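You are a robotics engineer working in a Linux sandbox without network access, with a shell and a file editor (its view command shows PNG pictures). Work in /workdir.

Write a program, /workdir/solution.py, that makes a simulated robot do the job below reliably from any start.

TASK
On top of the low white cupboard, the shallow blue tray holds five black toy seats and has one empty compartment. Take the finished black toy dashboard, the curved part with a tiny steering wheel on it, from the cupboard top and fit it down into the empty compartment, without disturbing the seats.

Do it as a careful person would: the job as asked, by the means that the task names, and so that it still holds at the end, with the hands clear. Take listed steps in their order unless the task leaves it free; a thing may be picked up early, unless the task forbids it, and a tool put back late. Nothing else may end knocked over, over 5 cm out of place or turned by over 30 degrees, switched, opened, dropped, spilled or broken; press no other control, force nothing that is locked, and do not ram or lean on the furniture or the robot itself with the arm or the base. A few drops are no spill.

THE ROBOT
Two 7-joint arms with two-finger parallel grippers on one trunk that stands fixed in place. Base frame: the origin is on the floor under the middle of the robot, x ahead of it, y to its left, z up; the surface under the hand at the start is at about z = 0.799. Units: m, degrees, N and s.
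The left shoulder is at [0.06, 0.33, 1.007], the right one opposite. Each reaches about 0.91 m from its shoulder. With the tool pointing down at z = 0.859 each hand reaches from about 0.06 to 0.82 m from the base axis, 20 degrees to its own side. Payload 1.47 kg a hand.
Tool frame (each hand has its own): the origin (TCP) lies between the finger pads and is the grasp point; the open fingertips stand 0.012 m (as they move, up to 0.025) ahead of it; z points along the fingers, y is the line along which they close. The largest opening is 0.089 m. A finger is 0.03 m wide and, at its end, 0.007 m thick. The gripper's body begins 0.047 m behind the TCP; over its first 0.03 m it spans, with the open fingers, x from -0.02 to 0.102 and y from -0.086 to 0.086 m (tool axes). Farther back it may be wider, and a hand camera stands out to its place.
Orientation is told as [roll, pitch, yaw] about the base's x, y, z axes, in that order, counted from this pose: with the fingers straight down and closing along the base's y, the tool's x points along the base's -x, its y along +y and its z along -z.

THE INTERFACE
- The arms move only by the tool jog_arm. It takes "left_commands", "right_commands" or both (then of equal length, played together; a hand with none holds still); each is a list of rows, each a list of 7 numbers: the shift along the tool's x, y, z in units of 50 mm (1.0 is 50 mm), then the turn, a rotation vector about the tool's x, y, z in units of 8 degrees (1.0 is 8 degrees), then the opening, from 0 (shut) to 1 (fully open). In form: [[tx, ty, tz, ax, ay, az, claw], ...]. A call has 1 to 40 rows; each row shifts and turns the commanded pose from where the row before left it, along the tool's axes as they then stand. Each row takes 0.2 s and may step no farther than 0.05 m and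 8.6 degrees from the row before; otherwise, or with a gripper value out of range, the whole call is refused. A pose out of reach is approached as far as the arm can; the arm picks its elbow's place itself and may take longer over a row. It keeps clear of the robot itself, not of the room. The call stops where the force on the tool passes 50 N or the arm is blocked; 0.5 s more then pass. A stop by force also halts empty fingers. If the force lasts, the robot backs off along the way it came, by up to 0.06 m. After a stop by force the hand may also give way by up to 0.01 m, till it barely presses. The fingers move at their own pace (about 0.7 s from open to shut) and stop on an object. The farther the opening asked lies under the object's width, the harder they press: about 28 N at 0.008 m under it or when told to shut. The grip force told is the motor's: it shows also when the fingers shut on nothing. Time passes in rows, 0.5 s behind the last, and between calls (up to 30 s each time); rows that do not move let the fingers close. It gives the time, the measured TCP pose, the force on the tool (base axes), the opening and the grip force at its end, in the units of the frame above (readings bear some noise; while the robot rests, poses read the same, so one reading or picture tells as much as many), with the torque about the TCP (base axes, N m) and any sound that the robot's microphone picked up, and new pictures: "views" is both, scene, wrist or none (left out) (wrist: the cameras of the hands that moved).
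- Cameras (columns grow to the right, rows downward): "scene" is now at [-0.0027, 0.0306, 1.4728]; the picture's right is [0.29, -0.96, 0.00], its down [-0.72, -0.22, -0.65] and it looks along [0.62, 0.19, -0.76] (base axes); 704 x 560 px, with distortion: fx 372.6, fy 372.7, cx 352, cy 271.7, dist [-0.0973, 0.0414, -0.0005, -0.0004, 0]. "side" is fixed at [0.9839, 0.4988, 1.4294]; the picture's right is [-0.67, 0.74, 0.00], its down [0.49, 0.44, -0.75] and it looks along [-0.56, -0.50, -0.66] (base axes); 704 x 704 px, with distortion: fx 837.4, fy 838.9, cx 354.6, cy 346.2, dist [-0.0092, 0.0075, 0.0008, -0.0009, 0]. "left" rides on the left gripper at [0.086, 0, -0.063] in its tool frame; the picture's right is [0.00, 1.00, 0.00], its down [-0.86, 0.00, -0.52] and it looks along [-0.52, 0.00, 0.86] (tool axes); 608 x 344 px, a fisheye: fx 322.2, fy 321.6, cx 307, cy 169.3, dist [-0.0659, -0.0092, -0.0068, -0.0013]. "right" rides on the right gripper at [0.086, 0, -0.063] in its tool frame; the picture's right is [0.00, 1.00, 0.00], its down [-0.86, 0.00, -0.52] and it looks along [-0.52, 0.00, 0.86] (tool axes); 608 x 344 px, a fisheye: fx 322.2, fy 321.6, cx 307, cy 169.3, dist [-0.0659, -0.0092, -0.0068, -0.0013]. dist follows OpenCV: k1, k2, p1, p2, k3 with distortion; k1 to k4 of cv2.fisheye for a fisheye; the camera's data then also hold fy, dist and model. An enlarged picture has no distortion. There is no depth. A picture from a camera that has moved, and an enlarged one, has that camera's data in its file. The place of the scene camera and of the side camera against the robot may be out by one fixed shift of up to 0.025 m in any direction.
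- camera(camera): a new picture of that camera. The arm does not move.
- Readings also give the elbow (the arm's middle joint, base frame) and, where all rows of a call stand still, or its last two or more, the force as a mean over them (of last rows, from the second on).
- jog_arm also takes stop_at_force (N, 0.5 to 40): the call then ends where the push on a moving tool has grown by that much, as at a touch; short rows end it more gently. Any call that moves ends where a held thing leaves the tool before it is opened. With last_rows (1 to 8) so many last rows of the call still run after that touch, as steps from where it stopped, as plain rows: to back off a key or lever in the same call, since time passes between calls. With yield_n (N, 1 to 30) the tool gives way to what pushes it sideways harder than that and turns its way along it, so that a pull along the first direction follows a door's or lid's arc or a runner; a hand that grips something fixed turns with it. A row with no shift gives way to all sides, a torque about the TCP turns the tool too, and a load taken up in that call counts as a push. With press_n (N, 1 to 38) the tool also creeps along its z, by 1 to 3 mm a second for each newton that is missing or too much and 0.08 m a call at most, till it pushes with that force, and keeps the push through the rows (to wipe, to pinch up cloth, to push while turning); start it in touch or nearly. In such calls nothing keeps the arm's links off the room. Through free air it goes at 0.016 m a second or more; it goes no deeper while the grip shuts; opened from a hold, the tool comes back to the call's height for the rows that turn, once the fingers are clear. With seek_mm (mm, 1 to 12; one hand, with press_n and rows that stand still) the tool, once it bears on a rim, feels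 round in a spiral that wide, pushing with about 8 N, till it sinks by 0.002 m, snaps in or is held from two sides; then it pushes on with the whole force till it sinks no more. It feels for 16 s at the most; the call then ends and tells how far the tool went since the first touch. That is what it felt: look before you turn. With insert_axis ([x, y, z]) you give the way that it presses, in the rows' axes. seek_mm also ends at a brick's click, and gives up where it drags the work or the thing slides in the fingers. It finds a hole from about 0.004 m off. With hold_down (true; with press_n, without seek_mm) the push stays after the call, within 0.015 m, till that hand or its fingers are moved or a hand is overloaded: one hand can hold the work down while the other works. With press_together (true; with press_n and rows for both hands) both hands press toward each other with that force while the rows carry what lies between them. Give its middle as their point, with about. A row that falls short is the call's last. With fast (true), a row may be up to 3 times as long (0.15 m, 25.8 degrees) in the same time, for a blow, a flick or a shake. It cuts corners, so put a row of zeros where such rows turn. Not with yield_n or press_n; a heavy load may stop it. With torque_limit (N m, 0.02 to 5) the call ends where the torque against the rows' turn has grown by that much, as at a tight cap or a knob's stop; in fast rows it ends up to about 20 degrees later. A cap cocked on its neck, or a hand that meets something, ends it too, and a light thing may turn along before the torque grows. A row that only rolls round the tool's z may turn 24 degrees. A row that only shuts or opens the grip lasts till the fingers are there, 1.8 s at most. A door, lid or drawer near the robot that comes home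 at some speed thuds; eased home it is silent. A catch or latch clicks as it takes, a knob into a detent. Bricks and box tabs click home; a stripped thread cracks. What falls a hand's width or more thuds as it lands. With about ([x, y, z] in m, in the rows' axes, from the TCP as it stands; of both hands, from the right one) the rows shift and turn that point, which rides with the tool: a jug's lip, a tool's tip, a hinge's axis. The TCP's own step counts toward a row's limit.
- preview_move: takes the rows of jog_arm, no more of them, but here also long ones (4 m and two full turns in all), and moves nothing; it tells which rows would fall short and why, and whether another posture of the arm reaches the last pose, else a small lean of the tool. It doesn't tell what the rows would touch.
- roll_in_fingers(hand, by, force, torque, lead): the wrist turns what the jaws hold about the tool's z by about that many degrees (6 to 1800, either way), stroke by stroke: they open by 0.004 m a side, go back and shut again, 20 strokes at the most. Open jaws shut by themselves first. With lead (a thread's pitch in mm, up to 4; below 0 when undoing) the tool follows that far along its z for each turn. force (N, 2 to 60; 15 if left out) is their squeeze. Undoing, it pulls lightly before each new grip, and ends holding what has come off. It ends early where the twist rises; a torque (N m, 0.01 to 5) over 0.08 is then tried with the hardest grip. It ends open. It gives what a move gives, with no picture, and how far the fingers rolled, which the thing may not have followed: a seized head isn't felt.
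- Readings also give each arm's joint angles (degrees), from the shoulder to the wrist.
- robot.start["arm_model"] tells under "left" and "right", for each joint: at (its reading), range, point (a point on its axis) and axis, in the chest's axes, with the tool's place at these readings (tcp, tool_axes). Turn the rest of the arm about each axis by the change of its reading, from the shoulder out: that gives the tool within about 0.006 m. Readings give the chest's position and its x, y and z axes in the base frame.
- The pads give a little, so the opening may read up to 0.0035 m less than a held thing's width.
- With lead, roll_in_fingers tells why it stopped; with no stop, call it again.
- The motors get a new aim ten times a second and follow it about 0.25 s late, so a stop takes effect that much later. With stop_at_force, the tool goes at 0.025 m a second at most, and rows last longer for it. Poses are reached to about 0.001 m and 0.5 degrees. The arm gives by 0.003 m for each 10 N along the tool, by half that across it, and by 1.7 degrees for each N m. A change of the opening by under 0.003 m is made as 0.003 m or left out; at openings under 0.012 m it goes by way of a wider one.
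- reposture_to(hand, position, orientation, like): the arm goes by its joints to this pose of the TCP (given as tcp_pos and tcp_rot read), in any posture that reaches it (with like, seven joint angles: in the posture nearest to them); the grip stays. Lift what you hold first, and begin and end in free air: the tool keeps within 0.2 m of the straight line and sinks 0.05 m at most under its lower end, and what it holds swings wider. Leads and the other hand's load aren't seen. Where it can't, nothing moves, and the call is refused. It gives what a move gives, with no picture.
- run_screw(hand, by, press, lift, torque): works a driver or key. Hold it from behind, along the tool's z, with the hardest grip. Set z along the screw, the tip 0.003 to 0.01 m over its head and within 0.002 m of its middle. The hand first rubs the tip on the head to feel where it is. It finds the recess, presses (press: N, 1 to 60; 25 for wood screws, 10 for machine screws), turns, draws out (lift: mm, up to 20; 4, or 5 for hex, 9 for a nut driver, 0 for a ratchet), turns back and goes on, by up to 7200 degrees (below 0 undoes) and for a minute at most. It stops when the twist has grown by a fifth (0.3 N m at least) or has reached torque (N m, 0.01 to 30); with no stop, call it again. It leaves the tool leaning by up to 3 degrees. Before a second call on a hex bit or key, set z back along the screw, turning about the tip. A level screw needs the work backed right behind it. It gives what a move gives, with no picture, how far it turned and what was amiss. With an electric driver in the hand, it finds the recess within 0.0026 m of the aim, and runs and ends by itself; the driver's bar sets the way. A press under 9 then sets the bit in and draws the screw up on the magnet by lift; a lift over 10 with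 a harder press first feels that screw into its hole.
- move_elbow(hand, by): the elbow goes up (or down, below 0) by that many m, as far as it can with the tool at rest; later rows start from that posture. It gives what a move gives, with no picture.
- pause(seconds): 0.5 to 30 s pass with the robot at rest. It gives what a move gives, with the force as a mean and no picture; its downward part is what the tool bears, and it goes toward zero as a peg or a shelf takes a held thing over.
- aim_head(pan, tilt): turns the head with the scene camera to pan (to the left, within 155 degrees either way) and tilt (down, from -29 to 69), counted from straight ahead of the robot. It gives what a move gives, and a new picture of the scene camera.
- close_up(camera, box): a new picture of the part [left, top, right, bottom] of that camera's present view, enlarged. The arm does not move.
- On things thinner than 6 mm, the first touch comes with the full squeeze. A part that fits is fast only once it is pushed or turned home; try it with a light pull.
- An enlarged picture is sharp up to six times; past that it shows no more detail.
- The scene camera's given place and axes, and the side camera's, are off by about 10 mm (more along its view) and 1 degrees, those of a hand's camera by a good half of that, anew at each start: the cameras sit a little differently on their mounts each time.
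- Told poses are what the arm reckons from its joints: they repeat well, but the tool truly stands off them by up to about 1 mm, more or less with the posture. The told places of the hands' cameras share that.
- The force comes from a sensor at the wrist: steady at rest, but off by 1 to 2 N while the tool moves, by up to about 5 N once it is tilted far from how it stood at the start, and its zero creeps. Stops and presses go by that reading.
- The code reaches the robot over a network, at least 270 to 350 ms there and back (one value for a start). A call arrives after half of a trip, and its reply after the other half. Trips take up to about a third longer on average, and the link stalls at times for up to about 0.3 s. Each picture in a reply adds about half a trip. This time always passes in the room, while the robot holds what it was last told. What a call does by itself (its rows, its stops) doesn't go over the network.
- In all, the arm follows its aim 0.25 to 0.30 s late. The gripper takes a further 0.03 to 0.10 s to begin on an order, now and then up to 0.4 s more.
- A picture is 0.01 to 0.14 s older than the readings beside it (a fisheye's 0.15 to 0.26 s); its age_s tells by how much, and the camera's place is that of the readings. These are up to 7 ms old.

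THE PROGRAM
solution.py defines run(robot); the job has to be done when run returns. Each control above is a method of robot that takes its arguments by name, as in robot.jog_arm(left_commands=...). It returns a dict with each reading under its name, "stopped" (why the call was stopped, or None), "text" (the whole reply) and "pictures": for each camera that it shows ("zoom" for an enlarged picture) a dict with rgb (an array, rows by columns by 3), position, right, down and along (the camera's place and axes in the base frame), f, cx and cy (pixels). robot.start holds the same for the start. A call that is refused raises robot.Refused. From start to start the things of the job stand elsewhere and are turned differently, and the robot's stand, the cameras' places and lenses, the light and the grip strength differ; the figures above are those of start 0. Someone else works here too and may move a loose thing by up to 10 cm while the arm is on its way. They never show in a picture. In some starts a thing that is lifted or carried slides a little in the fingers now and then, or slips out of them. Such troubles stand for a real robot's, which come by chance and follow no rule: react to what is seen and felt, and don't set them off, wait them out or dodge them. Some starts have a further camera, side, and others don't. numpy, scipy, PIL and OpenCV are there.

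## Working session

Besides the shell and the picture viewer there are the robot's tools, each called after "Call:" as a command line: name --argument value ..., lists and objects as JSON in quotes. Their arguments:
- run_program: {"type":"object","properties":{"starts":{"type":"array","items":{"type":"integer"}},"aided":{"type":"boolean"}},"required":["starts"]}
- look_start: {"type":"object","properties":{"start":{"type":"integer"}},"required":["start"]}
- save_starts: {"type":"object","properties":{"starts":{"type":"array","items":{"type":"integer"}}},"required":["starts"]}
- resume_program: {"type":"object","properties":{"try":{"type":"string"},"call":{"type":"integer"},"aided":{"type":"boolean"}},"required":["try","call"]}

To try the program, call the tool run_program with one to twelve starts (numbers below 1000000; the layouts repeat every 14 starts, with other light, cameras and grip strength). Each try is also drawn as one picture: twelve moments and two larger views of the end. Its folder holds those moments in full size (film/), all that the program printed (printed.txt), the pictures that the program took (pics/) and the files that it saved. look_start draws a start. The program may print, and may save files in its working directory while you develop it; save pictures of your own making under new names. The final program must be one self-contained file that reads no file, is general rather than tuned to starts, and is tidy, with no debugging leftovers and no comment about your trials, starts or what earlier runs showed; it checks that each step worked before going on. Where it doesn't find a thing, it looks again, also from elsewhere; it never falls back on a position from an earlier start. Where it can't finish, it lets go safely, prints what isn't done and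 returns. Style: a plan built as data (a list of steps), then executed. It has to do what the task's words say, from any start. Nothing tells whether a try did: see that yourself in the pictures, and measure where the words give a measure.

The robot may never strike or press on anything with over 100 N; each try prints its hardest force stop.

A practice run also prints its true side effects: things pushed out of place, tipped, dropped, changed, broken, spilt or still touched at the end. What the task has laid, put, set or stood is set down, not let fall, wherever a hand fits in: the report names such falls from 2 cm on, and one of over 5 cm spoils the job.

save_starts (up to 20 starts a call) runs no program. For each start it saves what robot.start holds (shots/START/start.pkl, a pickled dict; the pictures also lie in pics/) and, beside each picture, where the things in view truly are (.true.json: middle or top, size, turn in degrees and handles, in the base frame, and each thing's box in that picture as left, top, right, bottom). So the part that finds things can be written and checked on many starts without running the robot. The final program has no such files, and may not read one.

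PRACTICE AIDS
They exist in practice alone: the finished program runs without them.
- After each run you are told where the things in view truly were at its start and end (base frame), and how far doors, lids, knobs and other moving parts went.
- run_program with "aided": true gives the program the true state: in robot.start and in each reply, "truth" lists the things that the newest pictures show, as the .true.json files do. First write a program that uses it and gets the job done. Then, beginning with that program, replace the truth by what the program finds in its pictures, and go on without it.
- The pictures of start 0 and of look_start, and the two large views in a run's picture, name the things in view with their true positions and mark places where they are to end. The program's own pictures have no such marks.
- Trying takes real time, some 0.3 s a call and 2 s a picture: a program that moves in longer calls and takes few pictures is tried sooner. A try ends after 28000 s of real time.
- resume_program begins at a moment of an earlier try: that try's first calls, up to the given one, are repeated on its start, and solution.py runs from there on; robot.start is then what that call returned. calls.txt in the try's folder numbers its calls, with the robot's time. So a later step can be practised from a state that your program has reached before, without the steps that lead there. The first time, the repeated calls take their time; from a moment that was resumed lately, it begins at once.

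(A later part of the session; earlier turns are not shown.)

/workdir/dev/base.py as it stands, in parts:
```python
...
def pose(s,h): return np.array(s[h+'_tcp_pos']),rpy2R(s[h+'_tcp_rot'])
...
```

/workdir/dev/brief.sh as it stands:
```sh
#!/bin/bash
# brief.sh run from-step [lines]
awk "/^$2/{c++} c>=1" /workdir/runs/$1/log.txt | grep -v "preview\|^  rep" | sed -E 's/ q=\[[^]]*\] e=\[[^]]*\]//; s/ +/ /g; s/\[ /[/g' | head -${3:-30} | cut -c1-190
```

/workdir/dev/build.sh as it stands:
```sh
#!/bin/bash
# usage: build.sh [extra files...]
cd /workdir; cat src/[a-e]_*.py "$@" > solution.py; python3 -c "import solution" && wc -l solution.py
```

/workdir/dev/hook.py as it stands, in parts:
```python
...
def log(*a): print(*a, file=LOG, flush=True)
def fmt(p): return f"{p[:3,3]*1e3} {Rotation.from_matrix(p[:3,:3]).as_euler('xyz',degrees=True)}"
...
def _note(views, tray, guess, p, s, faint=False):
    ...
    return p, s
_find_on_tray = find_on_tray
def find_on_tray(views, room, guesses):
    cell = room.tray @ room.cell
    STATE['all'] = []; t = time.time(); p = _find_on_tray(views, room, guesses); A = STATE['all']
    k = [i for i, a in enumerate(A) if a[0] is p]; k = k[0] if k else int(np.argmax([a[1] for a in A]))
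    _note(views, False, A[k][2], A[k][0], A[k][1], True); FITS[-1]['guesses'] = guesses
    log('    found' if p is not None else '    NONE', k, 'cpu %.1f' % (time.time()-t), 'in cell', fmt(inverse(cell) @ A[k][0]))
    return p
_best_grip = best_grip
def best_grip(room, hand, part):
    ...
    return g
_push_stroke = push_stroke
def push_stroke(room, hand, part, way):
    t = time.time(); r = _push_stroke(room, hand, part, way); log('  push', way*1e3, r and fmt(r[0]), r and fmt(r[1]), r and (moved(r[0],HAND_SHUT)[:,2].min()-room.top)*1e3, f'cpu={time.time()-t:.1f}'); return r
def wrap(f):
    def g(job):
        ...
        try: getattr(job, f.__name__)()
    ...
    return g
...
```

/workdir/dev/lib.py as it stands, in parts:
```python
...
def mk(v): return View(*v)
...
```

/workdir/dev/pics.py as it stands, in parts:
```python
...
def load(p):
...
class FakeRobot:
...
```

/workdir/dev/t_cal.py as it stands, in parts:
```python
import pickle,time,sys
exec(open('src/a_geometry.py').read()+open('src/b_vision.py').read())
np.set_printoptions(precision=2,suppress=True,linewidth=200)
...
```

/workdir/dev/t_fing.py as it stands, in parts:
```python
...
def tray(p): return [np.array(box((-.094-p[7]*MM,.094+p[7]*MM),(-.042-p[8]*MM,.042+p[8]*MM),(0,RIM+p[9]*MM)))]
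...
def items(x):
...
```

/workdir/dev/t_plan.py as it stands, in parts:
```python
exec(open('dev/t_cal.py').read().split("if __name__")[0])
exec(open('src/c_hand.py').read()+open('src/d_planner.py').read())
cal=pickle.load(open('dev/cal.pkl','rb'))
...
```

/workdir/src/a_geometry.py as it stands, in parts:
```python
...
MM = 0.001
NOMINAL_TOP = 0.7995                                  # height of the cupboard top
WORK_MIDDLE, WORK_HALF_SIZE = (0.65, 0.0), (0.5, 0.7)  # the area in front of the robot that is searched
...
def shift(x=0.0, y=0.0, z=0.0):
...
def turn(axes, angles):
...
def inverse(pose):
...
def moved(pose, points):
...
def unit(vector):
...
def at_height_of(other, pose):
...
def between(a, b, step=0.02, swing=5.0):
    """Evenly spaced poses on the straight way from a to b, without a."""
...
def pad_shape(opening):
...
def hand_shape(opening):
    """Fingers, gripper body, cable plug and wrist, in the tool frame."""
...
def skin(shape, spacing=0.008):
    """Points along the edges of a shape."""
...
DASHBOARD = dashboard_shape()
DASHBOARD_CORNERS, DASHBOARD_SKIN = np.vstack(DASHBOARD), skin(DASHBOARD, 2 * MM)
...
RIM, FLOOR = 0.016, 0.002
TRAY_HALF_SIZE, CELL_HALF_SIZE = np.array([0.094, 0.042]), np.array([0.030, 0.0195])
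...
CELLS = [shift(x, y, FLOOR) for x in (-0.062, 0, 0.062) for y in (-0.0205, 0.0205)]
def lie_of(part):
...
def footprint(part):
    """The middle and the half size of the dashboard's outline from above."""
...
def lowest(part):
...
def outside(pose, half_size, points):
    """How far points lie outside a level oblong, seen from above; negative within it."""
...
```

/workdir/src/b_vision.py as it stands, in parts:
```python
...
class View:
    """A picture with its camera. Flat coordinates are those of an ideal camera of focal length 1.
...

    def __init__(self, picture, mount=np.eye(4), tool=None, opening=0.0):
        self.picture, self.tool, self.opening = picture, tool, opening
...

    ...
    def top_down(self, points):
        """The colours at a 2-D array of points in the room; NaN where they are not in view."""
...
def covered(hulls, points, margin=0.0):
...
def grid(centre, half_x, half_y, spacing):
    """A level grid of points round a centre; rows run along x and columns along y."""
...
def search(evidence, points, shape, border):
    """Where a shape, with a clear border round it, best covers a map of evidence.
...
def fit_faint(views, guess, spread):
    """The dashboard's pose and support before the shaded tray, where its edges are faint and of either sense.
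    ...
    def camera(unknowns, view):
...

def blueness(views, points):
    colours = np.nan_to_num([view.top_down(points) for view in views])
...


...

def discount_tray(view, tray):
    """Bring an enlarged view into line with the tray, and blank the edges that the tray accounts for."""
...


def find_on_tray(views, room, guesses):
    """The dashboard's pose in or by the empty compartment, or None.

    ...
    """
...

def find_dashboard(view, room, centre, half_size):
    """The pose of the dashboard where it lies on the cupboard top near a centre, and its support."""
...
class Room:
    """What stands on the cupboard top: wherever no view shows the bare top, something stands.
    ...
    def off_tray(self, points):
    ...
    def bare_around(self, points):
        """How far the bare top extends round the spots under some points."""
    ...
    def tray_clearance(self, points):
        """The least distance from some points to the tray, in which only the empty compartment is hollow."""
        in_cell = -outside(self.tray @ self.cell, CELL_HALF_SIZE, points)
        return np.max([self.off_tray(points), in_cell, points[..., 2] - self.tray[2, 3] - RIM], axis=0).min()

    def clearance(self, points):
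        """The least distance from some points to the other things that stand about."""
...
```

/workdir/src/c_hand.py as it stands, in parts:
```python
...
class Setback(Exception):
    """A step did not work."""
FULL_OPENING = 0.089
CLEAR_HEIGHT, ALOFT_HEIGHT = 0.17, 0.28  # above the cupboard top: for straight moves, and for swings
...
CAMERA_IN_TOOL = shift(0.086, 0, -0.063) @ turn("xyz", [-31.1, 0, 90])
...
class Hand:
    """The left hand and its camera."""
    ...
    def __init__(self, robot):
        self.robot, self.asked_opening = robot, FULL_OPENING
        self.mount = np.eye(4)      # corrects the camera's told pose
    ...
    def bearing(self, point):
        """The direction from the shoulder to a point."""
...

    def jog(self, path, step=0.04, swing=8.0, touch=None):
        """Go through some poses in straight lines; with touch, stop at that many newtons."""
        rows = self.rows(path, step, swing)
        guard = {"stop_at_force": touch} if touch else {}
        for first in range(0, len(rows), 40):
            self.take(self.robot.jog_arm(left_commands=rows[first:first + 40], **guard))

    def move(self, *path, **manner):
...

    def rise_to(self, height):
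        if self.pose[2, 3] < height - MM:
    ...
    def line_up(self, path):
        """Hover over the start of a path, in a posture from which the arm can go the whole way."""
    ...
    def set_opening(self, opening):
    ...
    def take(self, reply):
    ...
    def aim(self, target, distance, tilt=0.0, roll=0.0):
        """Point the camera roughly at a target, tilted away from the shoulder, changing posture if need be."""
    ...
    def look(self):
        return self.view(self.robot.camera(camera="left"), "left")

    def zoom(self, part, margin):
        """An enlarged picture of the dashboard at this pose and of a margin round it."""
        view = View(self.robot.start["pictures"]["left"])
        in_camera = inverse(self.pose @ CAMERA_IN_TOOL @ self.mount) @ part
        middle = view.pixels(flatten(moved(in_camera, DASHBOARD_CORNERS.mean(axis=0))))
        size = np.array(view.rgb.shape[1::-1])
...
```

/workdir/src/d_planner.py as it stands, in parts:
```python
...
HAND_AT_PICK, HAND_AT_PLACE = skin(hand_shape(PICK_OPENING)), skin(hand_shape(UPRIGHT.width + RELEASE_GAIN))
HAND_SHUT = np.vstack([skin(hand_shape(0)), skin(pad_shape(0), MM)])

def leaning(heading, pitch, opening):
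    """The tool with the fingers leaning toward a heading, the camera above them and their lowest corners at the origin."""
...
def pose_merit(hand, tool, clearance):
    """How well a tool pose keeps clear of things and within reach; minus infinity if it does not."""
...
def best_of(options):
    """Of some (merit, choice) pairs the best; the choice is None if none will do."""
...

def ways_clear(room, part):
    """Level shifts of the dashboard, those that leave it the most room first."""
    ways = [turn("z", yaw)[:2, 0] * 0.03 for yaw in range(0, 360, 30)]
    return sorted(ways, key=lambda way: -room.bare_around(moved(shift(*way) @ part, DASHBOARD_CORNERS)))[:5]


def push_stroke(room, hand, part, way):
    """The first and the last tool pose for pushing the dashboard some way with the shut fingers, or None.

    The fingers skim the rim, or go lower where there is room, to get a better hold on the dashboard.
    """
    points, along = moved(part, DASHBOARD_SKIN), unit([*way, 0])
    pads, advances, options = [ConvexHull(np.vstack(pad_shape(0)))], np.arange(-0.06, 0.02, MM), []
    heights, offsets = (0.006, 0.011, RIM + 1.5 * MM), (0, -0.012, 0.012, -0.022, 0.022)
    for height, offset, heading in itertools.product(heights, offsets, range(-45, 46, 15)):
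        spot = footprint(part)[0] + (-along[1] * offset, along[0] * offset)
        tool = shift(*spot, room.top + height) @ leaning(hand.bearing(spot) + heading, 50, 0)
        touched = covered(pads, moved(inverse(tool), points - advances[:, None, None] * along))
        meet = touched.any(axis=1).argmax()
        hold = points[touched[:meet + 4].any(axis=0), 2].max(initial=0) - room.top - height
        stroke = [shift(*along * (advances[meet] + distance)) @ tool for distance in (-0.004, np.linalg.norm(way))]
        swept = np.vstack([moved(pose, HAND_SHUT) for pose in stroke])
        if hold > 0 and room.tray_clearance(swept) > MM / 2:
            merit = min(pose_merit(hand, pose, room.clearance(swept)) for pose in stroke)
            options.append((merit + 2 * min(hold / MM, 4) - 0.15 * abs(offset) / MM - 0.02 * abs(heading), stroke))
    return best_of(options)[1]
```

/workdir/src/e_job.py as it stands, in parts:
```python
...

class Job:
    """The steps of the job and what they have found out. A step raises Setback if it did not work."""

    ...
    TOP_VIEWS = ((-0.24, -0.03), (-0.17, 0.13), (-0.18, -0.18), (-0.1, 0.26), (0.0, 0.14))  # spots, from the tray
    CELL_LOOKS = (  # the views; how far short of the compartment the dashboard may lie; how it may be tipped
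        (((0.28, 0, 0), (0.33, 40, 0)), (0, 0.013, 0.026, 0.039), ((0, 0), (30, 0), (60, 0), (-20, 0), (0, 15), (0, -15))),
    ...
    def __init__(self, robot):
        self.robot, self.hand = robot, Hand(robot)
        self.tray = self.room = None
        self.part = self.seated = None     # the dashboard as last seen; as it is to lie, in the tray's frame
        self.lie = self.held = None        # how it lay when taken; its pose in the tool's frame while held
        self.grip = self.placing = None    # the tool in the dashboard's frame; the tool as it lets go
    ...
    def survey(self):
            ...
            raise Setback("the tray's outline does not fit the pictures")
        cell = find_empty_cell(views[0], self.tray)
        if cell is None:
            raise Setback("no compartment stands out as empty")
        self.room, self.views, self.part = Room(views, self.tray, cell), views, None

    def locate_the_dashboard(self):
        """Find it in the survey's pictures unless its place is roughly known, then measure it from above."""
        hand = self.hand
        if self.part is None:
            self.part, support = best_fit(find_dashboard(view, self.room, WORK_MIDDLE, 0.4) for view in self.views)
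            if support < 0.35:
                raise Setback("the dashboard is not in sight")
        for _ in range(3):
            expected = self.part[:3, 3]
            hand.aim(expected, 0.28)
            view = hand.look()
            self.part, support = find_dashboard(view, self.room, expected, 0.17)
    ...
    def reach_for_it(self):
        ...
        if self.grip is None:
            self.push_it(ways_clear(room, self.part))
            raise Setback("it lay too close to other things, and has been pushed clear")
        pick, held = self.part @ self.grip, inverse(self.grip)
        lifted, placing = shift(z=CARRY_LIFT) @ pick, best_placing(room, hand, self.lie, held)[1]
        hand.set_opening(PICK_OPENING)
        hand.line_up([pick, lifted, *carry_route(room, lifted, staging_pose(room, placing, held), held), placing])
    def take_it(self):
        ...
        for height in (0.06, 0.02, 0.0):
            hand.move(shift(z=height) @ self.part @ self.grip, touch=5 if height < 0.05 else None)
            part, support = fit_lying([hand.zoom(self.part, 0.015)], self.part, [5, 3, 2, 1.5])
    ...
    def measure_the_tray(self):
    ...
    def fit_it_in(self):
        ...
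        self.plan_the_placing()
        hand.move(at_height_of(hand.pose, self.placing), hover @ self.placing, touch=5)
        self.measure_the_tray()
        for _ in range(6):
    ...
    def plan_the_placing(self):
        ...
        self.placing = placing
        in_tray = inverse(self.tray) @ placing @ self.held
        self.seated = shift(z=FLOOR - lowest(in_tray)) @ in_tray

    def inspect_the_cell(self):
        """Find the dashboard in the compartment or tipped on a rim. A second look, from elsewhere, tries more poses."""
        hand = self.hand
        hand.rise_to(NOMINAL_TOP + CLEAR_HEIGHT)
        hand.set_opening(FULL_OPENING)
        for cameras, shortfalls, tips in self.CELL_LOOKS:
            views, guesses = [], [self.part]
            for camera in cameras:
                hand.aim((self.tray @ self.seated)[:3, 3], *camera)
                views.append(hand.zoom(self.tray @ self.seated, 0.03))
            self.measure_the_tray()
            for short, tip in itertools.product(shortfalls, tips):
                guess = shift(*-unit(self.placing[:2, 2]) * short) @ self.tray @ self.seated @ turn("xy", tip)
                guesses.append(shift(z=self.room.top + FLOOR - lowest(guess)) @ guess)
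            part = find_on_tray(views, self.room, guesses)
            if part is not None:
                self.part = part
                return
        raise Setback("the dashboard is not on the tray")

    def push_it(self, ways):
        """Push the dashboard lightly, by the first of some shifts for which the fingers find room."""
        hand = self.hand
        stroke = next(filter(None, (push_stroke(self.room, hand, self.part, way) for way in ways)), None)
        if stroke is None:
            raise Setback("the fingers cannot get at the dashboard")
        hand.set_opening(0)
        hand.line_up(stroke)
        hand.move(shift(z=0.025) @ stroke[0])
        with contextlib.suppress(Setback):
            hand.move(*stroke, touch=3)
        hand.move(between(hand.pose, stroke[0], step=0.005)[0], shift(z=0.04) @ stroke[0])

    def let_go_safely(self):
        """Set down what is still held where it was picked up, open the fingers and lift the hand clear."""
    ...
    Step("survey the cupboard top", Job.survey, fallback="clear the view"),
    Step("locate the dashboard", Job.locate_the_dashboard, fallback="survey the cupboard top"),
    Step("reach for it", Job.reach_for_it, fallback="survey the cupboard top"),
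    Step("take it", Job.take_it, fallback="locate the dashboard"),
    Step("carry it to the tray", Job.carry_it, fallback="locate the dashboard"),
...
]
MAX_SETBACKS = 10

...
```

```bash
cd /workdir; python3 - <<'E'
p='src/b_vision.py'; s=open(p).read()
old=s[s.index('def blueness('):s.index('def discount_tray(')]
new='''def blueness(view, points):
    colours = np.nan_to_num(view.top_down(points))
    return colours[..., 2] - colours[..., 0]


def find_empty_cell(view, tray):
    """The compartment whose middle looks clearly the bluest, as no seat hides its floor; or None."""
    blue = [blueness(view, moved(tray @ cell, grid((0, 0, 0.008), 0.016, 0.008, MM))).mean() for cell in CELLS]
    return CELLS[np.argmax(blue)] if max(blue) > 1.3 * sorted(blue)[-2] else None


'''
s=s.replace(old,new)
old=s[s.index('def find_on_tray('):s.index('def find_dashboard(')]
new='''def find_on_tray(views, room):
    """The dashboard's pose in or by the empty compartment, however it is tipped; or None.

    It must show its outline, hide both the tray's blue and the top's white, and sink into neither.
    """
    def greyness(points):
        """From 0 where the tray or the top shows at some points to 1 where neither does."""
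        shades = [(view.top_down(points)[..., 0] < 0.7 * np.percentile(view.rgb[..., 0], 90))
                  * np.clip(1 - blueness(view, points) / max(np.percentile(blueness(view, mouth), 85), 1), 0, 1) for view in views]
        return np.mean(shades, axis=0)

    def merit(part, support):
        sunk = -min(room.tray_clearance(moved(part, DASHBOARD_SKIN)) + MM, lowest(part) - room.top + MM, 0)
        return support + 0.3 * greyness(moved(part, core)).mean() - 0.02 * sunk / MM

    for view in views:
        discount_tray(view, room.tray)
    cell = room.tray @ room.cell
    mouth = moved(cell, grid((0, 0, RIM - FLOOR), *CELL_HALF_SIZE + 0.003, MM))
    core = 0.7 * skin(DASHBOARD[:1], 0.004)[None] + 0.3 * DASHBOARD[0].mean(axis=0)
    points = grid(cell[:3, 3] + (0, 0, 0.01), 0.075, 0.075, 0.0015)
    unseated = (room.off_tray(points) > 0) | (outside(cell, CELL_HALF_SIZE, points) < 0.006)
    blot = search(greyness(points) * unseated, points, DASHBOARD, 0.007)[0][1]
    tips, fits = [(0, 15), (0, -15)] + [(roll, 0) for roll in range(0, 360, 30)], []
    for spot, flip, tip in itertools.product((cell, blot), (0, 180), tips):
        guess = spot @ turn("xyz", [*tip, flip])
        guess = shift(*spot[:2, 3] - footprint(guess)[0], cell[2, 3] - lowest(guess)) @ guess
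        part, support = fit_faint(views, guess, [4, 5, 3, 12, 8, 8])
        fits.append((part, merit(part, support)))
    part, best = best_fit(fits)
    return part if best > 0.53 else None


'''
s=s.replace(old,new); open(p,'w').write(s)
E
cat > dev/t_wide.py <<'E'
exec(open('dev/pics.py').read()); cv2.setNumThreads(1)
LAST=[0]; _bf=best_fit
def best_fit(x): LAST[0]=x; return _bf(x)
S=pickle.load(open('dev/set.pkl','rb'))
IDX=[k for k in list(range(44))+list(range(149,len(S)))+[44,59,74,101,120] if k not in (1,3,8,9,21,22,23,32,33,34,42,43,30,40)]
R={}
for k in IDX[int(sys.argv[1])::2]:
    d=S[k]; room=Room.__new__(Room); room.tray,room.cell,room.top=d['tray'],d['cell'],d['tray'][2,3]
    find_on_tray([mk(v) for v in d['views']],room)
    R[k]=np.array([(m,np.linalg.norm((moved(p,[.002,.003,.005])-d['truth'][0])[:2])*1e3,np.degrees(np.arccos((p[:3,:3]@[0,-.9135,.4067])[2]))-d['truth'][2]) for p,m in LAST[0]])
pickle.dump(R,open(f'dev/wide{sys.argv[1]}.pkl','wb'))
E
cat > dev/t_wide2.py <<'E'
import pickle,numpy as np
R={**pickle.load(open('dev/wide0.pkl','rb')),**pickle.load(open('dev/wide1.pkl','rb'))}; ok=[];mg=[]
for k,A in sorted(R.items()):
    b=A[A[:,0].argmax()]; g=(A[:,1]<7.5)&(abs(A[:,2])<8)
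    if b[1]<7.5 and abs(b[2])<8: ok.append(b[0]); mg.append(b[0]-A[~g,0].max())
    else: print(k,b.round(2))
print(len(ok),np.sort(ok)[:8].round(2),np.sort(mg)[:8].round(2))
E
export OMP_NUM_THREADS=1 OPENBLAS_NUM_THREADS=1; python3 dev/t_wide.py 0 & python3 dev/t_wide.py 1; wait; python3 dev/t_wide2.py
```

```text
Still running in the background as job /tmp/bash_jobs.1000/1913c60a631c (pid 6097).
```

```bash
cat /tmp/bash_jobs.1000/1913c60a631c/stdout /tmp/bash_jobs.1000/1913c60a631c/stderr
```

```text
44 [  0.39 241.65 -27.13]
59 [  0.38 233.53 -59.82]
74 [ 0.34 83.57 74.06]
101 [  0.4  115.   -43.43]
120 [  0.38 241.03 -47.72]
66 [0.59 0.6  0.62 0.62 0.64 0.64 0.65 0.65] [0.02 0.02 0.03 0.03 0.05 0.06 0.06 0.06]
```

```bash
cd /workdir; sed -i 's/best > 0.53/best > 0.5/' src/b_vision.py; python3 - <<'E'
p='src/c_hand.py'; s=open(p).read()
s=s.replace('''    def jog(self, path, step=0.04, swing=8.0, touch=None):
        """Go through some poses in straight lines; with touch, stop at that many newtons."""
        rows = self.rows(path, step, swing)
        guard = {"stop_at_force": touch} if touch else {}
        for first in range(0, len(rows), 40):
            self.take(self.robot.jog_arm(left_commands=rows[first:first + 40], **guard))
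''','''    def jog(self, path, step=0.04, swing=8.0, **forces):
        """Go through some poses in straight lines."""
        rows = self.rows(path, step, swing)
        for first in range(0, len(rows), 40):
            self.take(self.robot.jog_arm(left_commands=rows[first:first + 40], **forces))
''')
s=s.replace('''    def rise_to(self''','''    def touch_down(self, depth):
        """Come down slowly until the tool bears on something."""
        with contextlib.suppress(Setback):
            self.jog([shift(z=-depth) @ self.pose], step=MM / 2, stop_at_force=1)

    def rise_to(self''')
s=s.replace('''        return self.view(self.robot.camera(camera="left"), "left")
''','''        self.last_look = self.view(self.robot.camera(camera="left"), "left")
        return self.last_look
''').replace('''        view = View(self.robot.start["pictures"]["left"])
        in_camera = inverse(self.pose @ CAMERA_IN_TOOL @ self.mount) @ part
''','''        view, in_camera = self.last_look, inverse(self.pose @ CAMERA_IN_TOOL @ self.mount) @ part
''').replace('''self.robot, self.asked_opening = robot, FULL_OPENING''','''self.robot, self.asked_opening, self.last_look = robot, FULL_OPENING, None''')
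open(p,'w').write(s)

p='src/d_planner.py'; s=open(p).read()
s=s[:s.index('def ways_clear(')]+'''def way_clear(room, part):
    """The short level shift that leaves the dashboard the most room."""
    ways = [turn("z", yaw)[:2, 0] * 0.025 for yaw in range(0, 360, 15)]
    return max(ways, key=lambda way: room.bare_around(moved(shift(*way) @ part, DASHBOARD_CORNERS)))


def sliding_pose(room, hand, part, way):
    """The tool with its shut fingertips on the dashboard's back, to slide it some way; or None."""
    spot, points = moved(part, DASHBOARD[0].mean(axis=0)), moved(part, DASHBOARD_SKIN)
    pads, heights, options = [ConvexHull(np.vstack(pad_shape(0)))], np.arange(0.03, -0.01, -MM / 2), []
    for heading, pitch in itertools.product(range(-90, 91, 10), (35, 50)):
        tool = shift(*spot) @ leaning(hand.bearing(spot) + heading, pitch, 0)
        touching = covered(pads, moved(inverse(tool), points - heights[:, None, None] * (0, 0, 1))).any(axis=1)
        tool = shift(z=heights[touching.argmax()]) @ tool
        swept = np.vstack([moved(shift(*way * share) @ tool, HAND_SHUT) for share in (0, 0.5, 1)])
        crosswise = abs(tool[:3, 1] @ part[:3, 0])
        options.append((pose_merit(hand, tool, room.clearance(swept)) + 8 * crosswise, tool))
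    return best_of(options)[1]
'''
s=s.replace("HAND_SHUT = np.vstack([skin(hand_shape(0)), skin(pad_shape(0), MM)])","HAND_SHUT = skin(hand_shape(0))")
open(p,'w').write(s)

p='src/e_job.py'; s=open(p).read()
s=s.replace('touch=5 if height < 0.05 else None','**GENTLY').replace('touch=5','**GENTLY')
s=s.replace('''class Job:
''','''GENTLY = {"stop_at_force": 5}


class Job:
''')
old=s[s.index('    CELL_LOOKS = ('):s.index('    def __init__')]
s=s.replace(old,'''    CELL_VIEWS = (((0.28, 0, 0), (0.33, 40, 0)), ((0.28, 10, 40), (0.33, 30, -40)))         # pairs, as for the tray

''')
s=s.replace('''        self.tray = self.room = None
        self.part = self.seated = None     # the dashboard as last seen; as it is to lie, in the tray's frame
''','''        self.tray = self.cell = self.room = None
        self.part = None                   # the dashboard as last seen
''')
s=s.replace('''        cell = find_empty_cell(views[0], self.tray)
        if cell is None:
            raise Setback("no compartment stands out as empty")
        self.room, self.views, self.part = Room(views, self.tray, cell), views, None

    def locate_the_dashboard(self):
        """Find it in the survey's pictures unless its place is roughly known, then measure it from above."""
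        hand = self.hand
        if self.part is None:
            self.part, support = best_fit(find_dashboard(view, self.room, WORK_MIDDLE, 0.4) for view in self.views)
            if support < 0.35:
                raise Setback("the dashboard is not in sight")
        for _ in range(3):
''','''        cell = find_empty_cell(views[0], self.tray)
        if cell is None:
            raise Setback("no compartment stands out as empty")
        self.room, self.views = Room(views, self.tray, cell), views

    def spot_the_dashboard(self):
        part, support = best_fit(find_dashboard(view, self.room, WORK_MIDDLE, 0.4) for view in self.views)
        if support < 0.35:
            raise Setback("it is not in sight on the bare top")
        self.part = part

    def measure_the_dashboard(self):
        """Look from above where it was last seen, and follow it if it has been moved."""
        hand = self.hand
        for _ in range(3):
''')
s=s.replace("self.push_it(ways_clear(room, self.part))\n            raise Setback(\"it lay too close to other things, and has been pushed clear\")","self.slide_it(way_clear(room, self.part))\n            raise Setback(\"it lay too close to other things, and has been slid clear\")")
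s=s.replace('''                self.push_it(ways_clear(room, self.part))
            else:
                downhill = unit((self.part @ inverse(lie))[:2, 2])
                self.push_it([way_in + 0.003 * downhill])
''','''                self.slide_it(way_clear(room, self.part))
            else:
                downhill = unit((self.part @ inverse(lie))[:2, 2])
                self.slide_it(way_in + 0.002 * downhill)
''')
s=s.replace('''        in_tray = inverse(self.tray) @ placing @ self.held
        self.seated = shift(z=FLOOR - lowest(in_tray)) @ in_tray
''','')
old=s[s.index('    def inspect_the_cell('):s.index('    def let_go_safely(')]
s=s.replace(old,'''    def inspect_the_cell(self):
        """Find the dashboard in the compartment or tipped on a rim; failing that, look again from elsewhere."""
        hand = self.hand
        hand.rise_to(NOMINAL_TOP + CLEAR_HEIGHT)
        hand.set_opening(FULL_OPENING)
        for pair in self.CELL_VIEWS:
            cell, views = self.tray @ self.room.cell, []
            for manner in pair:
                hand.aim(cell[:3, 3], *manner)
                views.append(hand.zoom(cell, 0.03))
            self.measure_the_tray()
            part = find_on_tray(views, self.room)
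            if part is not None:
                self.part = part
                return
        raise Setback("the dashboard is not on the tray")

    def slide_it(self, way):
        """Rest the shut fingertips lightly on the dashboard and slide it some way."""
        hand, start = self.hand, sliding_pose(self.room, self.hand, self.part, way)
        if start is None:
            raise Setback("the fingers cannot get at the dashboard")
        hand.set_opening(0)
        hand.line_up([start, shift(*way) @ start])
        hand.move(shift(z=0.02) @ start)
        hand.move(shift(z=0.003) @ start, **GENTLY)
        hand.touch_down(0.007)
        hand.jog([shift(*way) @ hand.pose], step=MM, press_n=PRESS, insert_axis=(-hand.pose[2, :3]).tolist())
        hand.move(shift(z=0.04) @ hand.pose, step=0.01)

''')
s=s.replace('GENTLY = {"stop_at_force": 5}\n','GENTLY = {"stop_at_force": 5}\nPRESS = 2\n')
s=s.replace('''    Step("locate the dashboard", Job.locate_the_dashboard, fallback="survey the cupboard top"),
''','''    Step("spot the dashboard", Job.spot_the_dashboard, fallback="see it seated"),
    Step("measure the dashboard", Job.measure_the_dashboard, fallback="survey the cupboard top"),
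''').replace('fallback="locate the dashboard"','fallback="measure the dashboard"').replace('MAX_SETBACKS = 10','MAX_SETBACKS = 12')
open(p,'w').write(s)

p='dev/hook.py'; s=open(p).read()
old=s[s.index('_find_on_tray = '):s.index('_best_grip = ')]
s=s.replace(old,'''_find_on_tray = find_on_tray
def find_on_tray(views, room):
    cell = room.tray @ room.cell
    STATE['all'] = []; t = time.time(); p = _find_on_tray(views, room); A = STATE['all']
    k = [i for i, a in enumerate(A) if a[0] is p]; k = k[0] if k else int(np.argmax([a[1] for a in A]))
    _note(views, False, A[k][2], A[k][0], A[k][1], True); FITS[-1]['guesses'] = None
    log('    found' if p is not None else '    NONE', k, 'cpu %.1f' % (time.time()-t), 'in cell', fmt(inverse(cell) @ A[k][0]), 'tray', fmt(room.tray))
    return p
''')
old=s[s.index('_push_stroke = '):s.index('def wrap(f)')]
s=s.replace(old,'''_sliding_pose = sliding_pose
def sliding_pose(room, hand, part, way):
    t = time.time(); r = _sliding_pose(room, hand, part, way); log('  slide', way*1e3, r is not None and (fmt(r), round((moved(r,HAND_SHUT)[:,2].min()-room.top)*1e3,1)), f'cpu={time.time()-t:.1f}'); return r
''')
open(p,'w').write(s)
E
cat > dev/x_resume.py <<'E'

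# ---- experiment: go on from a recorded moment with that try's calibration
import glob
def _recall(self):
    st=self.robot.start; key=f"t={st['clock']} "; pos=f"{np.array(st['left_tcp_pos'])*1e3}"
    run=[r for r in sorted(glob.glob('/workdir/runs/021_*')) if any(key in l and pos in l for l in open(r+'/log.txt'))]
    if not run: run=[r for r in sorted(glob.glob('/workdir/runs/021_*')) if any(pos in l for l in open(r+'/log.txt'))]
    D=pickle.load(open(run[0]+'/fits.pkl','rb')); f=[f for f in D['fits'] if 'guesses' in f][0]
    self.hand.mount=D['views'][0][1]; self.tray=f['traypose']; self.hand.asked_opening=self.hand.opening
    self.views=[View(*v) for v in D['views']]; self.part=f['pose']
    self.room=Room(self.views,D['tray'],f['cell']); self.room.tray=self.tray
    self.hand.look()
Job._recall=_recall
_names=[s.name for s in PLAN]
PLAN=[Step('recall',wrap(_recall),'recall')]+PLAN[_names.index('see it seated'):]+[Step('stop',lambda job: (_ for _ in ()).throw(SystemExit),'stop')][:0]
PLAN=[s._replace(fallback=PLAN[-1].name) for s in PLAN]
E
dev/build.sh dev/hook.py dev/x_resume.py; python3 -c "import solution"
for s in 61 62 63 64 65 67 68 69 70 71; do t=$(awk '/^see_it_seated/{c++} c>=1' runs/021_start$s/log.txt | grep -m1 -o "t=[0-9.]*" | cut -c3-); echo -n "$s:$(grep " $t s" runs/021_start$s/calls.txt | cut -d' ' -f1) "; done
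```

```text
1207 solution.py
61:41 62:41 63:41 64:41 65:41 67:41 68:41 69:41 70:41 71:41 
```

Call:
resume_program --try "021_start62" --call 40 --aided true

```text
start 62: the program crashed; ended at 74 s after 0 calls; force stops 0; side effects: none; picture: runs/022_start62/film.png
truly, at the start (base frame, m): finished toy dashboard middle [0.606, 0.187, 0.804], turned 129.0 degrees; front right cell of the blue packing tray top [0.757, -0.002, 0.802], turned -90.0 degrees; parts bin middle [0.69, -0.2, 0.862], turned -93.0 degrees; yellow weighing dish middle [0.668, 0.32, 0.81], turned -86.0 degrees; toy rear seat middle [0.758, 0.064, 0.809], turned -90.0 degrees; toy rear seat middle [0.799, 0.002, 0.809], turned -90.0 degrees; blue packing tray middle [0.778, 0.06, 0.808], turned -90.0 degrees; toy rear seat middle [0.758, 0.126, 0.809], turned -90.0 degrees; toy rear seat middle [0.799, 0.064, 0.809], turned -90.0 degrees
truly, at the end (base frame, m): finished toy dashboard middle [0.743, -0.001, 0.812], turned 88.0 degrees; front right cell of the blue packing tray top [0.757, -0.002, 0.802], turned -90.0 degrees; toy rear seat middle [0.799, 0.002, 0.809], turned -90.0 degrees; toy rear seat middle [0.758, 0.064, 0.809], turned -90.0 degrees; blue packing tray middle [0.778, 0.06, 0.808], turned -90.0 degrees; toy rear seat middle [0.799, 0.064, 0.809], turned -90.0 degrees; toy rear seat middle [0.758, 0.126, 0.809], turned -90.0 degrees; toy rear seat middle [0.799, 0.126, 0.809], turned -90.0 degrees; parts bin middle [0.69, -0.2, 0.862], turned -93.0 degrees; tape dispenser middle [0.79, 0.32, 0.836], turned -80.0 degrees; yellow weighing dish middle [0.668, 0.32, 0.81], turned -86.0 degrees
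truly, parts that move: left supply cupboard door turns from 0 (shut) to 108 (open) degrees: 0 at the start, 0 to 0 on the way, 0 at the end
Traceback (most recent call last):
  File "solution.py", line 1181, in run
    try: _run(Spy(robot))
         ~~~~^^^^^^^^^^^^
  File "solution.py", line 1104, in run
    step.action(job)
    ~~~~~~~~~~~^^^^^
  File "solution.py", line 1173, in g
    try: getattr(job, f.__name__)()
         ~~~~~~~~~~~~~~~~~~~~~~~~^^
  File "solution.py", line 1199, in _recall
    D=pickle.load(open(run[0]+'/fits.pkl','rb')); f=[f for f in D['fits'] if 'guesses' in f][0]
                       ~~~^^^
IndexError: list index out of range
```

```bash
cd /workdir; r=$(ls -t runs | head -1); echo $r; dev/brief.sh $r see_it 30 | cut -c1-200
```

```text
022_start62
```

```bash
cd /workdir; python3 - <<'E'
p='dev/x_resume.py'; s=open(p).read()
old=s[s.index("    st=self.robot.start"):s.index("    D=pickle")]
s=s.replace(old,'''    st=self.robot.start; import re
    def gap(r):
        P=[np.array(m.split(),float) for m in re.findall(r"n=\\d+ \\[([^]]*)\\]",open(r+'/log.txt').read())]
        return min(np.linalg.norm(p-np.array(st['left_tcp_pos'])*1e3) for p in P)
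    run=sorted(glob.glob('/workdir/runs/021_*'),key=gap); log(run[0],gap(run[0]),st['clock'])
''')
open(p,'w').write(s)
E
dev/build.sh dev/hook.py dev/x_resume.py
```

```text
1209 solution.py
```

Call:
resume_program --try "021_start62" --call 40 --aided true

```text
start 62: the program ran to its end; ended at 406 s after 107 calls; force stops 0; side effects: packing tray was pushed out of place; picture: runs/023_start62/film.png
truly, at the start (base frame, m): finished toy dashboard middle [0.606, 0.187, 0.804], turned 129.0 degrees; front right cell of the blue packing tray top [0.757, -0.002, 0.802], turned -90.0 degrees; parts bin middle [0.69, -0.2, 0.862], turned -93.0 degrees; yellow weighing dish middle [0.668, 0.32, 0.81], turned -86.0 degrees; toy rear seat middle [0.758, 0.064, 0.809], turned -90.0 degrees; toy rear seat middle [0.799, 0.002, 0.809], turned -90.0 degrees; blue packing tray middle [0.778, 0.06, 0.808], turned -90.0 degrees; toy rear seat middle [0.758, 0.126, 0.809], turned -90.0 degrees; toy rear seat middle [0.799, 0.064, 0.809], turned -90.0 degrees
truly, at the end (base frame, m): finished toy dashboard middle [0.812, 0.002, 0.812], turned 99.0 degrees; front right cell of the blue packing tray top [0.826, 0.004, 0.802], turned -79.0 degrees; toy rear seat middle [0.802, 0.13, 0.809], turned -79.0 degrees; toy rear seat middle [0.814, 0.069, 0.809], turned -79.0 degrees; blue packing tray middle [0.834, 0.068, 0.808], turned -79.0 degrees; toy rear seat middle [0.842, 0.137, 0.809], turned -79.0 degrees; yellow weighing dish middle [0.668, 0.32, 0.81], turned -86.0 degrees; toy rear seat middle [0.854, 0.077, 0.809], turned -79.0 degrees; toy rear seat middle [0.866, 0.016, 0.809], turned -79.0 degrees; parts bin middle [0.69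, -0.2, 0.862], turned -93.0 degrees; tape dispenser middle [0.79, 0.32, 0.836], turned -80.0 degrees
Could not see it seated: the arm cannot go the whole way
Done: the dashboard lies in the compartment.
```

```bash
cd /workdir; r=$(ls runs | tail -1); echo $r; head -2 runs/$r/log.txt; dev/brief.sh $r see_it 30 | cut -c1-200
```

```text
023_start62
_recall
/workdir/runs/021_start62 0.17320508075691404 73.8
see_it_seated
 jog t=78.6 n=3 [736. -2.6 969.1] w=61.6 g=0.0 F=[0.6, 0.2, -0.3] 
 jog t=80.5 n=3 [736. -2.6 969.2] w=88.4 g=0.0 F=[0.6, 0.2, -0.4] 
 jog t=82.3 n=5 [719.9 15.2 983.8] w=88.4 g=0.0 F=[0.1, 0.4, 0.1] 
 jog t=86.0 n=6 [594.1 76.1 953.8] w=88.4 g=0.0 F=[0.4, 0.3, 0.1] 
 fit tray s=1.00 [778.2 58. 800.1] [0. 0. 90.] d=[-0.1 -0.6 -0.1] [0. 0. 0.1] 
 fit faint s=0.56 [743.5 -5.4 805.8] [34.2 0.1 87.1] d=[2.4 6.4 -3. ] [4.3 1.7 2.6] ([0.743, -0.001, 0.812], 88.0, 101)
 found 31 cpu 22.7 in cell [-1.4 14.2 3.8] [34.2 0.1 -2.9] tray [778.2 58. 800.1] [0. 0. 90.]
 slide [16.7 -0.6] ('[741.6 -5.2 843.7] [180. -35. -6.1]', np.float64(16.3)) cpu=0.3
 jog t=112.1 n=3 [594.4 75.1 953.2] w=0.0 g=20.0 F=[0.3, 0.3, 0.3] 
 jog t=113.4 n=2 [594.2 75.4 969.4] w=0.0 g=19.5 F=[-0.1, 0.1, 0.0] 
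 jog t=115.1 n=4 [593.5 75.1 1080.8] w=0.0 g=20.2 F=[0.1, 0.2, 0.0] 
 jog t=121.6 n=6 [741.8 -3.1 994.7] w=0.0 g=19.7 F=[0.1, 0.0, 0.3] 
 jog t=123.6 n=5 [740.8 -3.2 863.1] w=0.0 g=19.8 F=[0.2, -0.1, 0.2] 
 jog t=125.3 n=2 [741.7 -3.1 847.9] w=0.0 g=20.6 F=[0.2, 0.1, 0.0] 
 jog t=127.3 n=16 [741.6 -3.4 846.5] w=0.0 g=22.1 F=[0.3, 0.1, 0.4] stopped in row 6 (left hand): the force on the tool changed by as much as was asked; the commanded pose now lies on the ro
 jog t=131.8 n=18 [758.6 -3.5 846.3] w=0.0 g=22.2 F=[0.2, 0.1, 0.9] 
 jog t=133.9 n=6 [758.4 -3.3 885.8] w=0.0 g=20.1 F=[0.4, 0.1, 0.1] 
 jog t=135.6 n=4 [758.3 -3. 970.1] w=0.0 g=20.3 F=[0.2, 0.0, -0.3] 
 jog t=137.6 n=3 [758.2 -2.8 969.8] w=88.8 g=0.1 F=[0.4, 0.1, 0.1] 
 jog t=139.3 n=4 [720. 15.2 984.8] w=88.8 g=0.1 F=[0.2, 0.2, 0.5] 
 jog t=142.4 n=6 [594.8 75.5 952. ] w=88.8 g=0.0 F=[0.0, 0.3, 0.2] 
 fit tray s=0.99 [790.8 59.3 800. ] [0. 0. 92.7] d=[1.3 -12.6 -0. ] [0. 0. 2.7] 
 fit faint s=0.60 [759.8 -5.5 805.7] [35.6 0.4 90.9] d=[3.4 4.8 -2.2] [5.6 0.8 0.6] ([0.759, -0.002, 0.812], 91.0, 101)
 found 31 cpu 22.8 in cell [-1.3 13.6 3.7] [35.6 0.4 -1.8] tray [790.8 59.3 800. ] [0. 0. 92.7]
 slide [15.3 -0.4] ('[758.1 -5.5 843.6] [180. -35. 4.4]', np.float64(16.2)) cpu=0.3
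 jog t=168.5 n=3 [595.1 75.3 952.3] w=0.0 g=22.6 F=[0.0, 0.5, 0.2] 
 jog t=169.8 n=2 [595.6 75.1 968.7] w=0.0 g=22.7 F=[0.1, 0.4, 0.2] 
 jog t=171.5 n=4 [595. 74.8 1079.7] w=0.0 g=22.8 F=[-0.2, 0.4, 0.4] 
 jog t=177.8 n=6 [757.8 -4.2 992.7] w=0.0 g=22.9 F=[0.2, 0.0, 0.2] 
```

```bash
cd /workdir; python3 - <<'E'
p='src/c_hand.py'; s=open(p).read()
old=s[s.index('    def touch_down('):s.index('    def rise_to(')]
s=s.replace(old,'')
s=s.replace('''    def jog(self, path, step=0.04, swing=8.0, **forces):
        """Go through some poses in straight lines."""
        rows = self.rows(path, step, swing)
        for first in range(0, len(rows), 40):
            self.take(self.robot.jog_arm(left_commands=rows[first:first + 40], **forces))
''','''    def jog(self, path, step=0.04, swing=8.0, touch=None):
        """Go through some poses in straight lines; with touch, stop at that many newtons."""
        rows = self.rows(path, step, swing)
        guard = {"stop_at_force": touch} if touch else {}
        for first in range(0, len(rows), 40):
            self.take(self.robot.jog_arm(left_commands=rows[first:first + 40], **guard))
''')
open(p,'w').write(s)

p='src/b_vision.py'; s=open(p).read()
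s=s.replace("points[..., 2] - self.tray[2, 3] - RIM], axis=0).min()","points[..., 2] - self.tray[2, 3] - RIM], axis=0).min(axis=-1)")
open(p,'w').write(s)

p='src/d_planner.py'; s=open(p).read()
s=s[:s.index('def way_clear(')]+'''def ways_clear(room, part):
    """The level shifts of the dashboard that leave it the most room."""
    ways = [turn("z", yaw)[:2, 0] * 0.03 for yaw in range(0, 360, 30)]
    return sorted(ways, key=lambda way: -room.bare_around(moved(shift(*way) @ part, DASHBOARD_CORNERS)))[:5]


def push_stroke(room, hand, part, way):
    """The merit and the first and last tool pose for pushing the dashboard some way with the shut fingers.

    The fingers skim the rim, or dip below it for a better hold; the stroke then ends short of the next wall.
    """
    points, along = moved(part, DASHBOARD_SKIN), unit([*way, 0])
    pads, advances, options = [ConvexHull(np.vstack(pad_shape(0)))], np.arange(-0.06, 0.06, MM)[:, None, None] * along, []
    for height, offset, heading in itertools.product((6, 10, 13, 14.5, 17.5), range(-24, 25, 8), range(-60, 61, 20)):
        spot = footprint(part)[0] + np.array([-along[1], along[0]]) * offset * MM
        tool = shift(*spot, room.top + height * MM) @ leaning(hand.bearing(spot) + heading, 50, 0)
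        touched = covered(pads, moved(inverse(tool), points - advances[:80]))
        meet = touched.any(axis=1).argmax()
        hold = (points[touched[:meet + 4].any(axis=0), 2].max(initial=0) - room.top) / MM - height
        ahead = advances[max(meet - 3, 0):meet + round(np.linalg.norm(way) / MM) + 1]
        free = ahead[np.minimum.accumulate(room.tray_clearance(moved(tool, PADS_SHUT) + ahead)) > 0.7 * MM, 0]
        if hold > 0 and len(free) > 5:
            stroke = [shift(*free[0]) @ tool, shift(*free[-1]) @ tool]
            merit = min(pose_merit(hand, pose, room.clearance(moved(pose, HAND_SHUT))) for pose in stroke)
            merit += 4 * min(hold, 3) + 12 * len(free) / len(ahead) - 0.15 * abs(offset) - 0.02 * abs(heading)
            options.append((merit, stroke))
    return best_of(options)
'''
s=s.replace("HAND_SHUT = skin(hand_shape(0))","HAND_SHUT, PADS_SHUT = skin(hand_shape(0)), skin(pad_shape(0), MM)")
open(p,'w').write(s)

p='src/e_job.py'; s=open(p).read()
s=s.replace('GENTLY = {"stop_at_force": 5}\nPRESS = 2\n\n\n','').replace('self.grip, **GENTLY)','self.grip, touch=5 if height < 0.05 else None)').replace('**GENTLY','touch=5')
old=s[s.index('    def slide_it('):s.index('    def let_go_safely(')]
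s=s.replace(old,'''    def push_it(self, ways):
        """Push the dashboard lightly, by whichever of some shifts suits the fingers best."""
        hand = self.hand
        stroke = best_of(push_stroke(self.room, hand, self.part, way) for way in ways)[1]
        if stroke is None:
            raise Setback("the fingers cannot get at the dashboard")
        hand.set_opening(0)
        hand.line_up(stroke)
        hand.move(shift(z=0.025) @ stroke[0])
        with contextlib.suppress(Setback):
            hand.move(*stroke, step=0.002, touch=2)
        hand.move(between(hand.pose, stroke[0], step=0.003)[0], shift(z=0.04) @ stroke[0])

''')
s=s.replace('self.slide_it(way_clear(room, self.part))','self.push_it(ways_clear(room, self.part))').replace('self.slide_it(way_in + 0.002 * downhill)','self.push_it([way_in + 0.003 * downhill])').replace('slid clear','pushed clear')
s=s.replace('''        hand.move(at_height_of(hand.pose, self.placing), hover @ self.placing, touch=5)
''','''        hand.move(at_height_of(hand.pose, self.placing), step=0.02)
        hand.move(hover @ self.placing, touch=5)
''')
open(p,'w').write(s)

p='dev/hook.py'; s=open(p).read()
old=s[s.index('_sliding_pose = '):s.index('def wrap(f)')]
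s=s.replace(old,'''_push_stroke = push_stroke
def push_stroke(room, hand, part, way):
    t = time.time(); m, r = _push_stroke(room, hand, part, way); log('  push', way*1e3, r and (round(float(m),1), fmt(r[0]), (r[1]-r[0])[:2,3]*1e3, round(float(moved(r[0],HAND_SHUT)[:,2].min()-room.top)*1e3,1)), f'cpu={time.time()-t:.1f}'); return m, r
''')
open(p,'w').write(s)
E
cat > dev/t_push.py <<'E'
exec(open('dev/pics.py').read()); np.set_printoptions(precision=0)
for run in sys.argv[1:]:
    D=pickle.load(open(f'runs/{run}/fits.pkl','rb')); hand=Hand(FakeRobot(int(run.split('start')[1])))
    room=Room([mk(v) for v in D['views']],D['tray'],D['cell'])
    for f in [f for f in D['fits'] if 'guesses' in f][:2]:
        room.tray=f['traypose']; part=f['pose']; cell=room.tray@room.cell; lie=lie_of(part).pose
        corners,way_in=moved(part,DASHBOARD_CORNERS),cell[:2,3]-footprint(part)[0]
        if f['truth'][2]==66: continue
        ways=ways_clear(room,part) if room.off_tray(corners[corners[:,2].argmin()])>0 else [way_in+.003*unit((part@inverse(lie))[:2,2])]
        t=time.time(); m,r=best_of(push_stroke(room,hand,part,w) for w in ways)
        print(run[9:],f['truth'][2],(inverse(cell)@part)[:2,3]*1e3,len(ways),ways[0]*1e3,'%.1f'%m,r and ((r[1]-r[0])[:2,3]*1e3,'h %.1f'%((moved(r[0],HAND_SHUT)[:,2].min()-room.top)*1e3),'head %.0f'%np.degrees(np.arctan2(r[0][1,2],r[0][0,2]))),'cpu %.0f'%(time.time()-t))
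E
python3 dev/t_push.py 021_start{61,62,63,64,65,67,68,70,71}
```

```text
61 108 [-1. 28.] 5 [-26. -15.] 36.2 (array([-29.,  17.]), 'h 18.3', 'head -32') cpu 14
61 108 [-8. 28.] 5 [-15. -26.] 35.1 (array([-33.,   0.]), 'h 18.3', 'head -33') cpu 15
62 101 [-1. 14.] 1 [18. -1.] 31.4 (array([21., -1.]), 'h 18.3', 'head -26') cpu 3
63 59 [ 3. -4.] 1 [-3. -6.] 35.0 (array([-4., -8.]), 'h 13.8', 'head -26') cpu 2
63 95 [1. 2.] 1 [ 6. -3.] 35.0 (array([ 8., -4.]), 'h 15.3', 'head -26') cpu 2
64 68 [-3.  3.] 1 [-1.  7.] 31.6 (array([-1., 10.]), 'h 18.3', 'head 16') cpu 2
64 90 [-2.  1.] 1 [-3.  4.] 32.6 (array([-5.,  6.]), 'h 13.8', 'head 16') cpu 2
65 99 [-2. 10.] 1 [14.  0.] 30.2 (array([8., 0.]), 'h 6.8', 'head -25') cpu 3
67 117 [ 1. 21.] 5 [-15. -26.] 36.0 (array([-29., -17.]), 'h 18.3', 'head -30') cpu 14
67 105 [ 2. 31.] 5 [-26.  15.] 29.2 (array([-29., -17.]), 'h 10.8', 'head -51') cpu 15
68 55 [ -4. -10.] 1 [-9.  3.] 35.0 (array([-11.,   4.]), 'h 18.3', 'head -88') cpu 2
70 102 [-2. 16.] 1 [19.  0.] 34.3 (array([22.,  0.]), 'h 18.3', 'head -27') cpu 2
70 102 [-3. 16.] 1 [18.  2.] 31.8 (array([13.,  1.]), 'h 6.8', 'head -26') cpu 2
71 92 [ 4. -1.] 1 [ 3. -4.] 34.7 (array([ 4., -7.]), 'h 15.3', 'head -70') cpu 2
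```

```bash
cd /workdir; sed -i 's/(6, 10, 13, 14.5, 17.5)/(6, 10, 12.5, 14.5, 16.5)/' src/d_planner.py; dev/build.sh dev/hook.py dev/x_resume.py; cat > dev/sum.sh <<'E'
#!/bin/bash
# last n runs: found poses and pushes
for r in $(ls /workdir/runs | tail -$1); do echo == $r; grep -E "^ +(found|NONE)|SETBACK|stopped" /workdir/runs/$r/log.txt | sed -E 's/ +/ /g; s/\[ /[/g; s/ q=\[[^]]*\] e=\[[^]]*\]//; s/found [0-9]+ cpu [0-9.]+ in cell//' | head -${2:-9} | cut -c1-130; done
E
chmod +x dev/sum.sh
```

```text
1211 solution.py
```

Call:
resume_program --try "021_start62" --call 40

```text
start 62: the program ran to its end; ended at 168 s after 26 calls; force stops 0; side effects: none; picture: runs/024_start62/film.png
truly, at the start (base frame, m): finished toy dashboard middle [0.606, 0.187, 0.804], turned 129.0 degrees; front right cell of the blue packing tray top [0.757, -0.002, 0.802], turned -90.0 degrees; parts bin middle [0.69, -0.2, 0.862], turned -93.0 degrees; yellow weighing dish middle [0.668, 0.32, 0.81], turned -86.0 degrees; toy rear seat middle [0.758, 0.064, 0.809], turned -90.0 degrees; toy rear seat middle [0.799, 0.002, 0.809], turned -90.0 degrees; blue packing tray middle [0.778, 0.06, 0.808], turned -90.0 degrees; toy rear seat middle [0.758, 0.126, 0.809], turned -90.0 degrees; toy rear seat middle [0.799, 0.064, 0.809], turned -90.0 degrees
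truly, at the end (base frame, m): finished toy dashboard middle [0.757, -0.003, 0.806], turned 84.0 degrees; front right cell of the blue packing tray top [0.758, -0.002, 0.802], turned -90.0 degrees; toy rear seat middle [0.758, 0.064, 0.809], turned -90.0 degrees; toy rear seat middle [0.758, 0.126, 0.809], turned -90.0 degrees; blue packing tray middle [0.778, 0.06, 0.808], turned -90.0 degrees; toy rear seat middle [0.799, 0.064, 0.809], turned -90.0 degrees; toy rear seat middle [0.799, 0.126, 0.809], turned -90.0 degrees; toy rear seat middle [0.799, 0.002, 0.809], turned -90.0 degrees; yellow weighing dish middle [0.668, 0.32, 0.81], turned -86.0 degrees; parts bin middle [0.69, -0.2, 0.862], turned -93.0 degrees; tape dispenser middle [0.79, 0.32, 0.836], turned -80.0 degrees
Done: the dashboard lies in the compartment.
```

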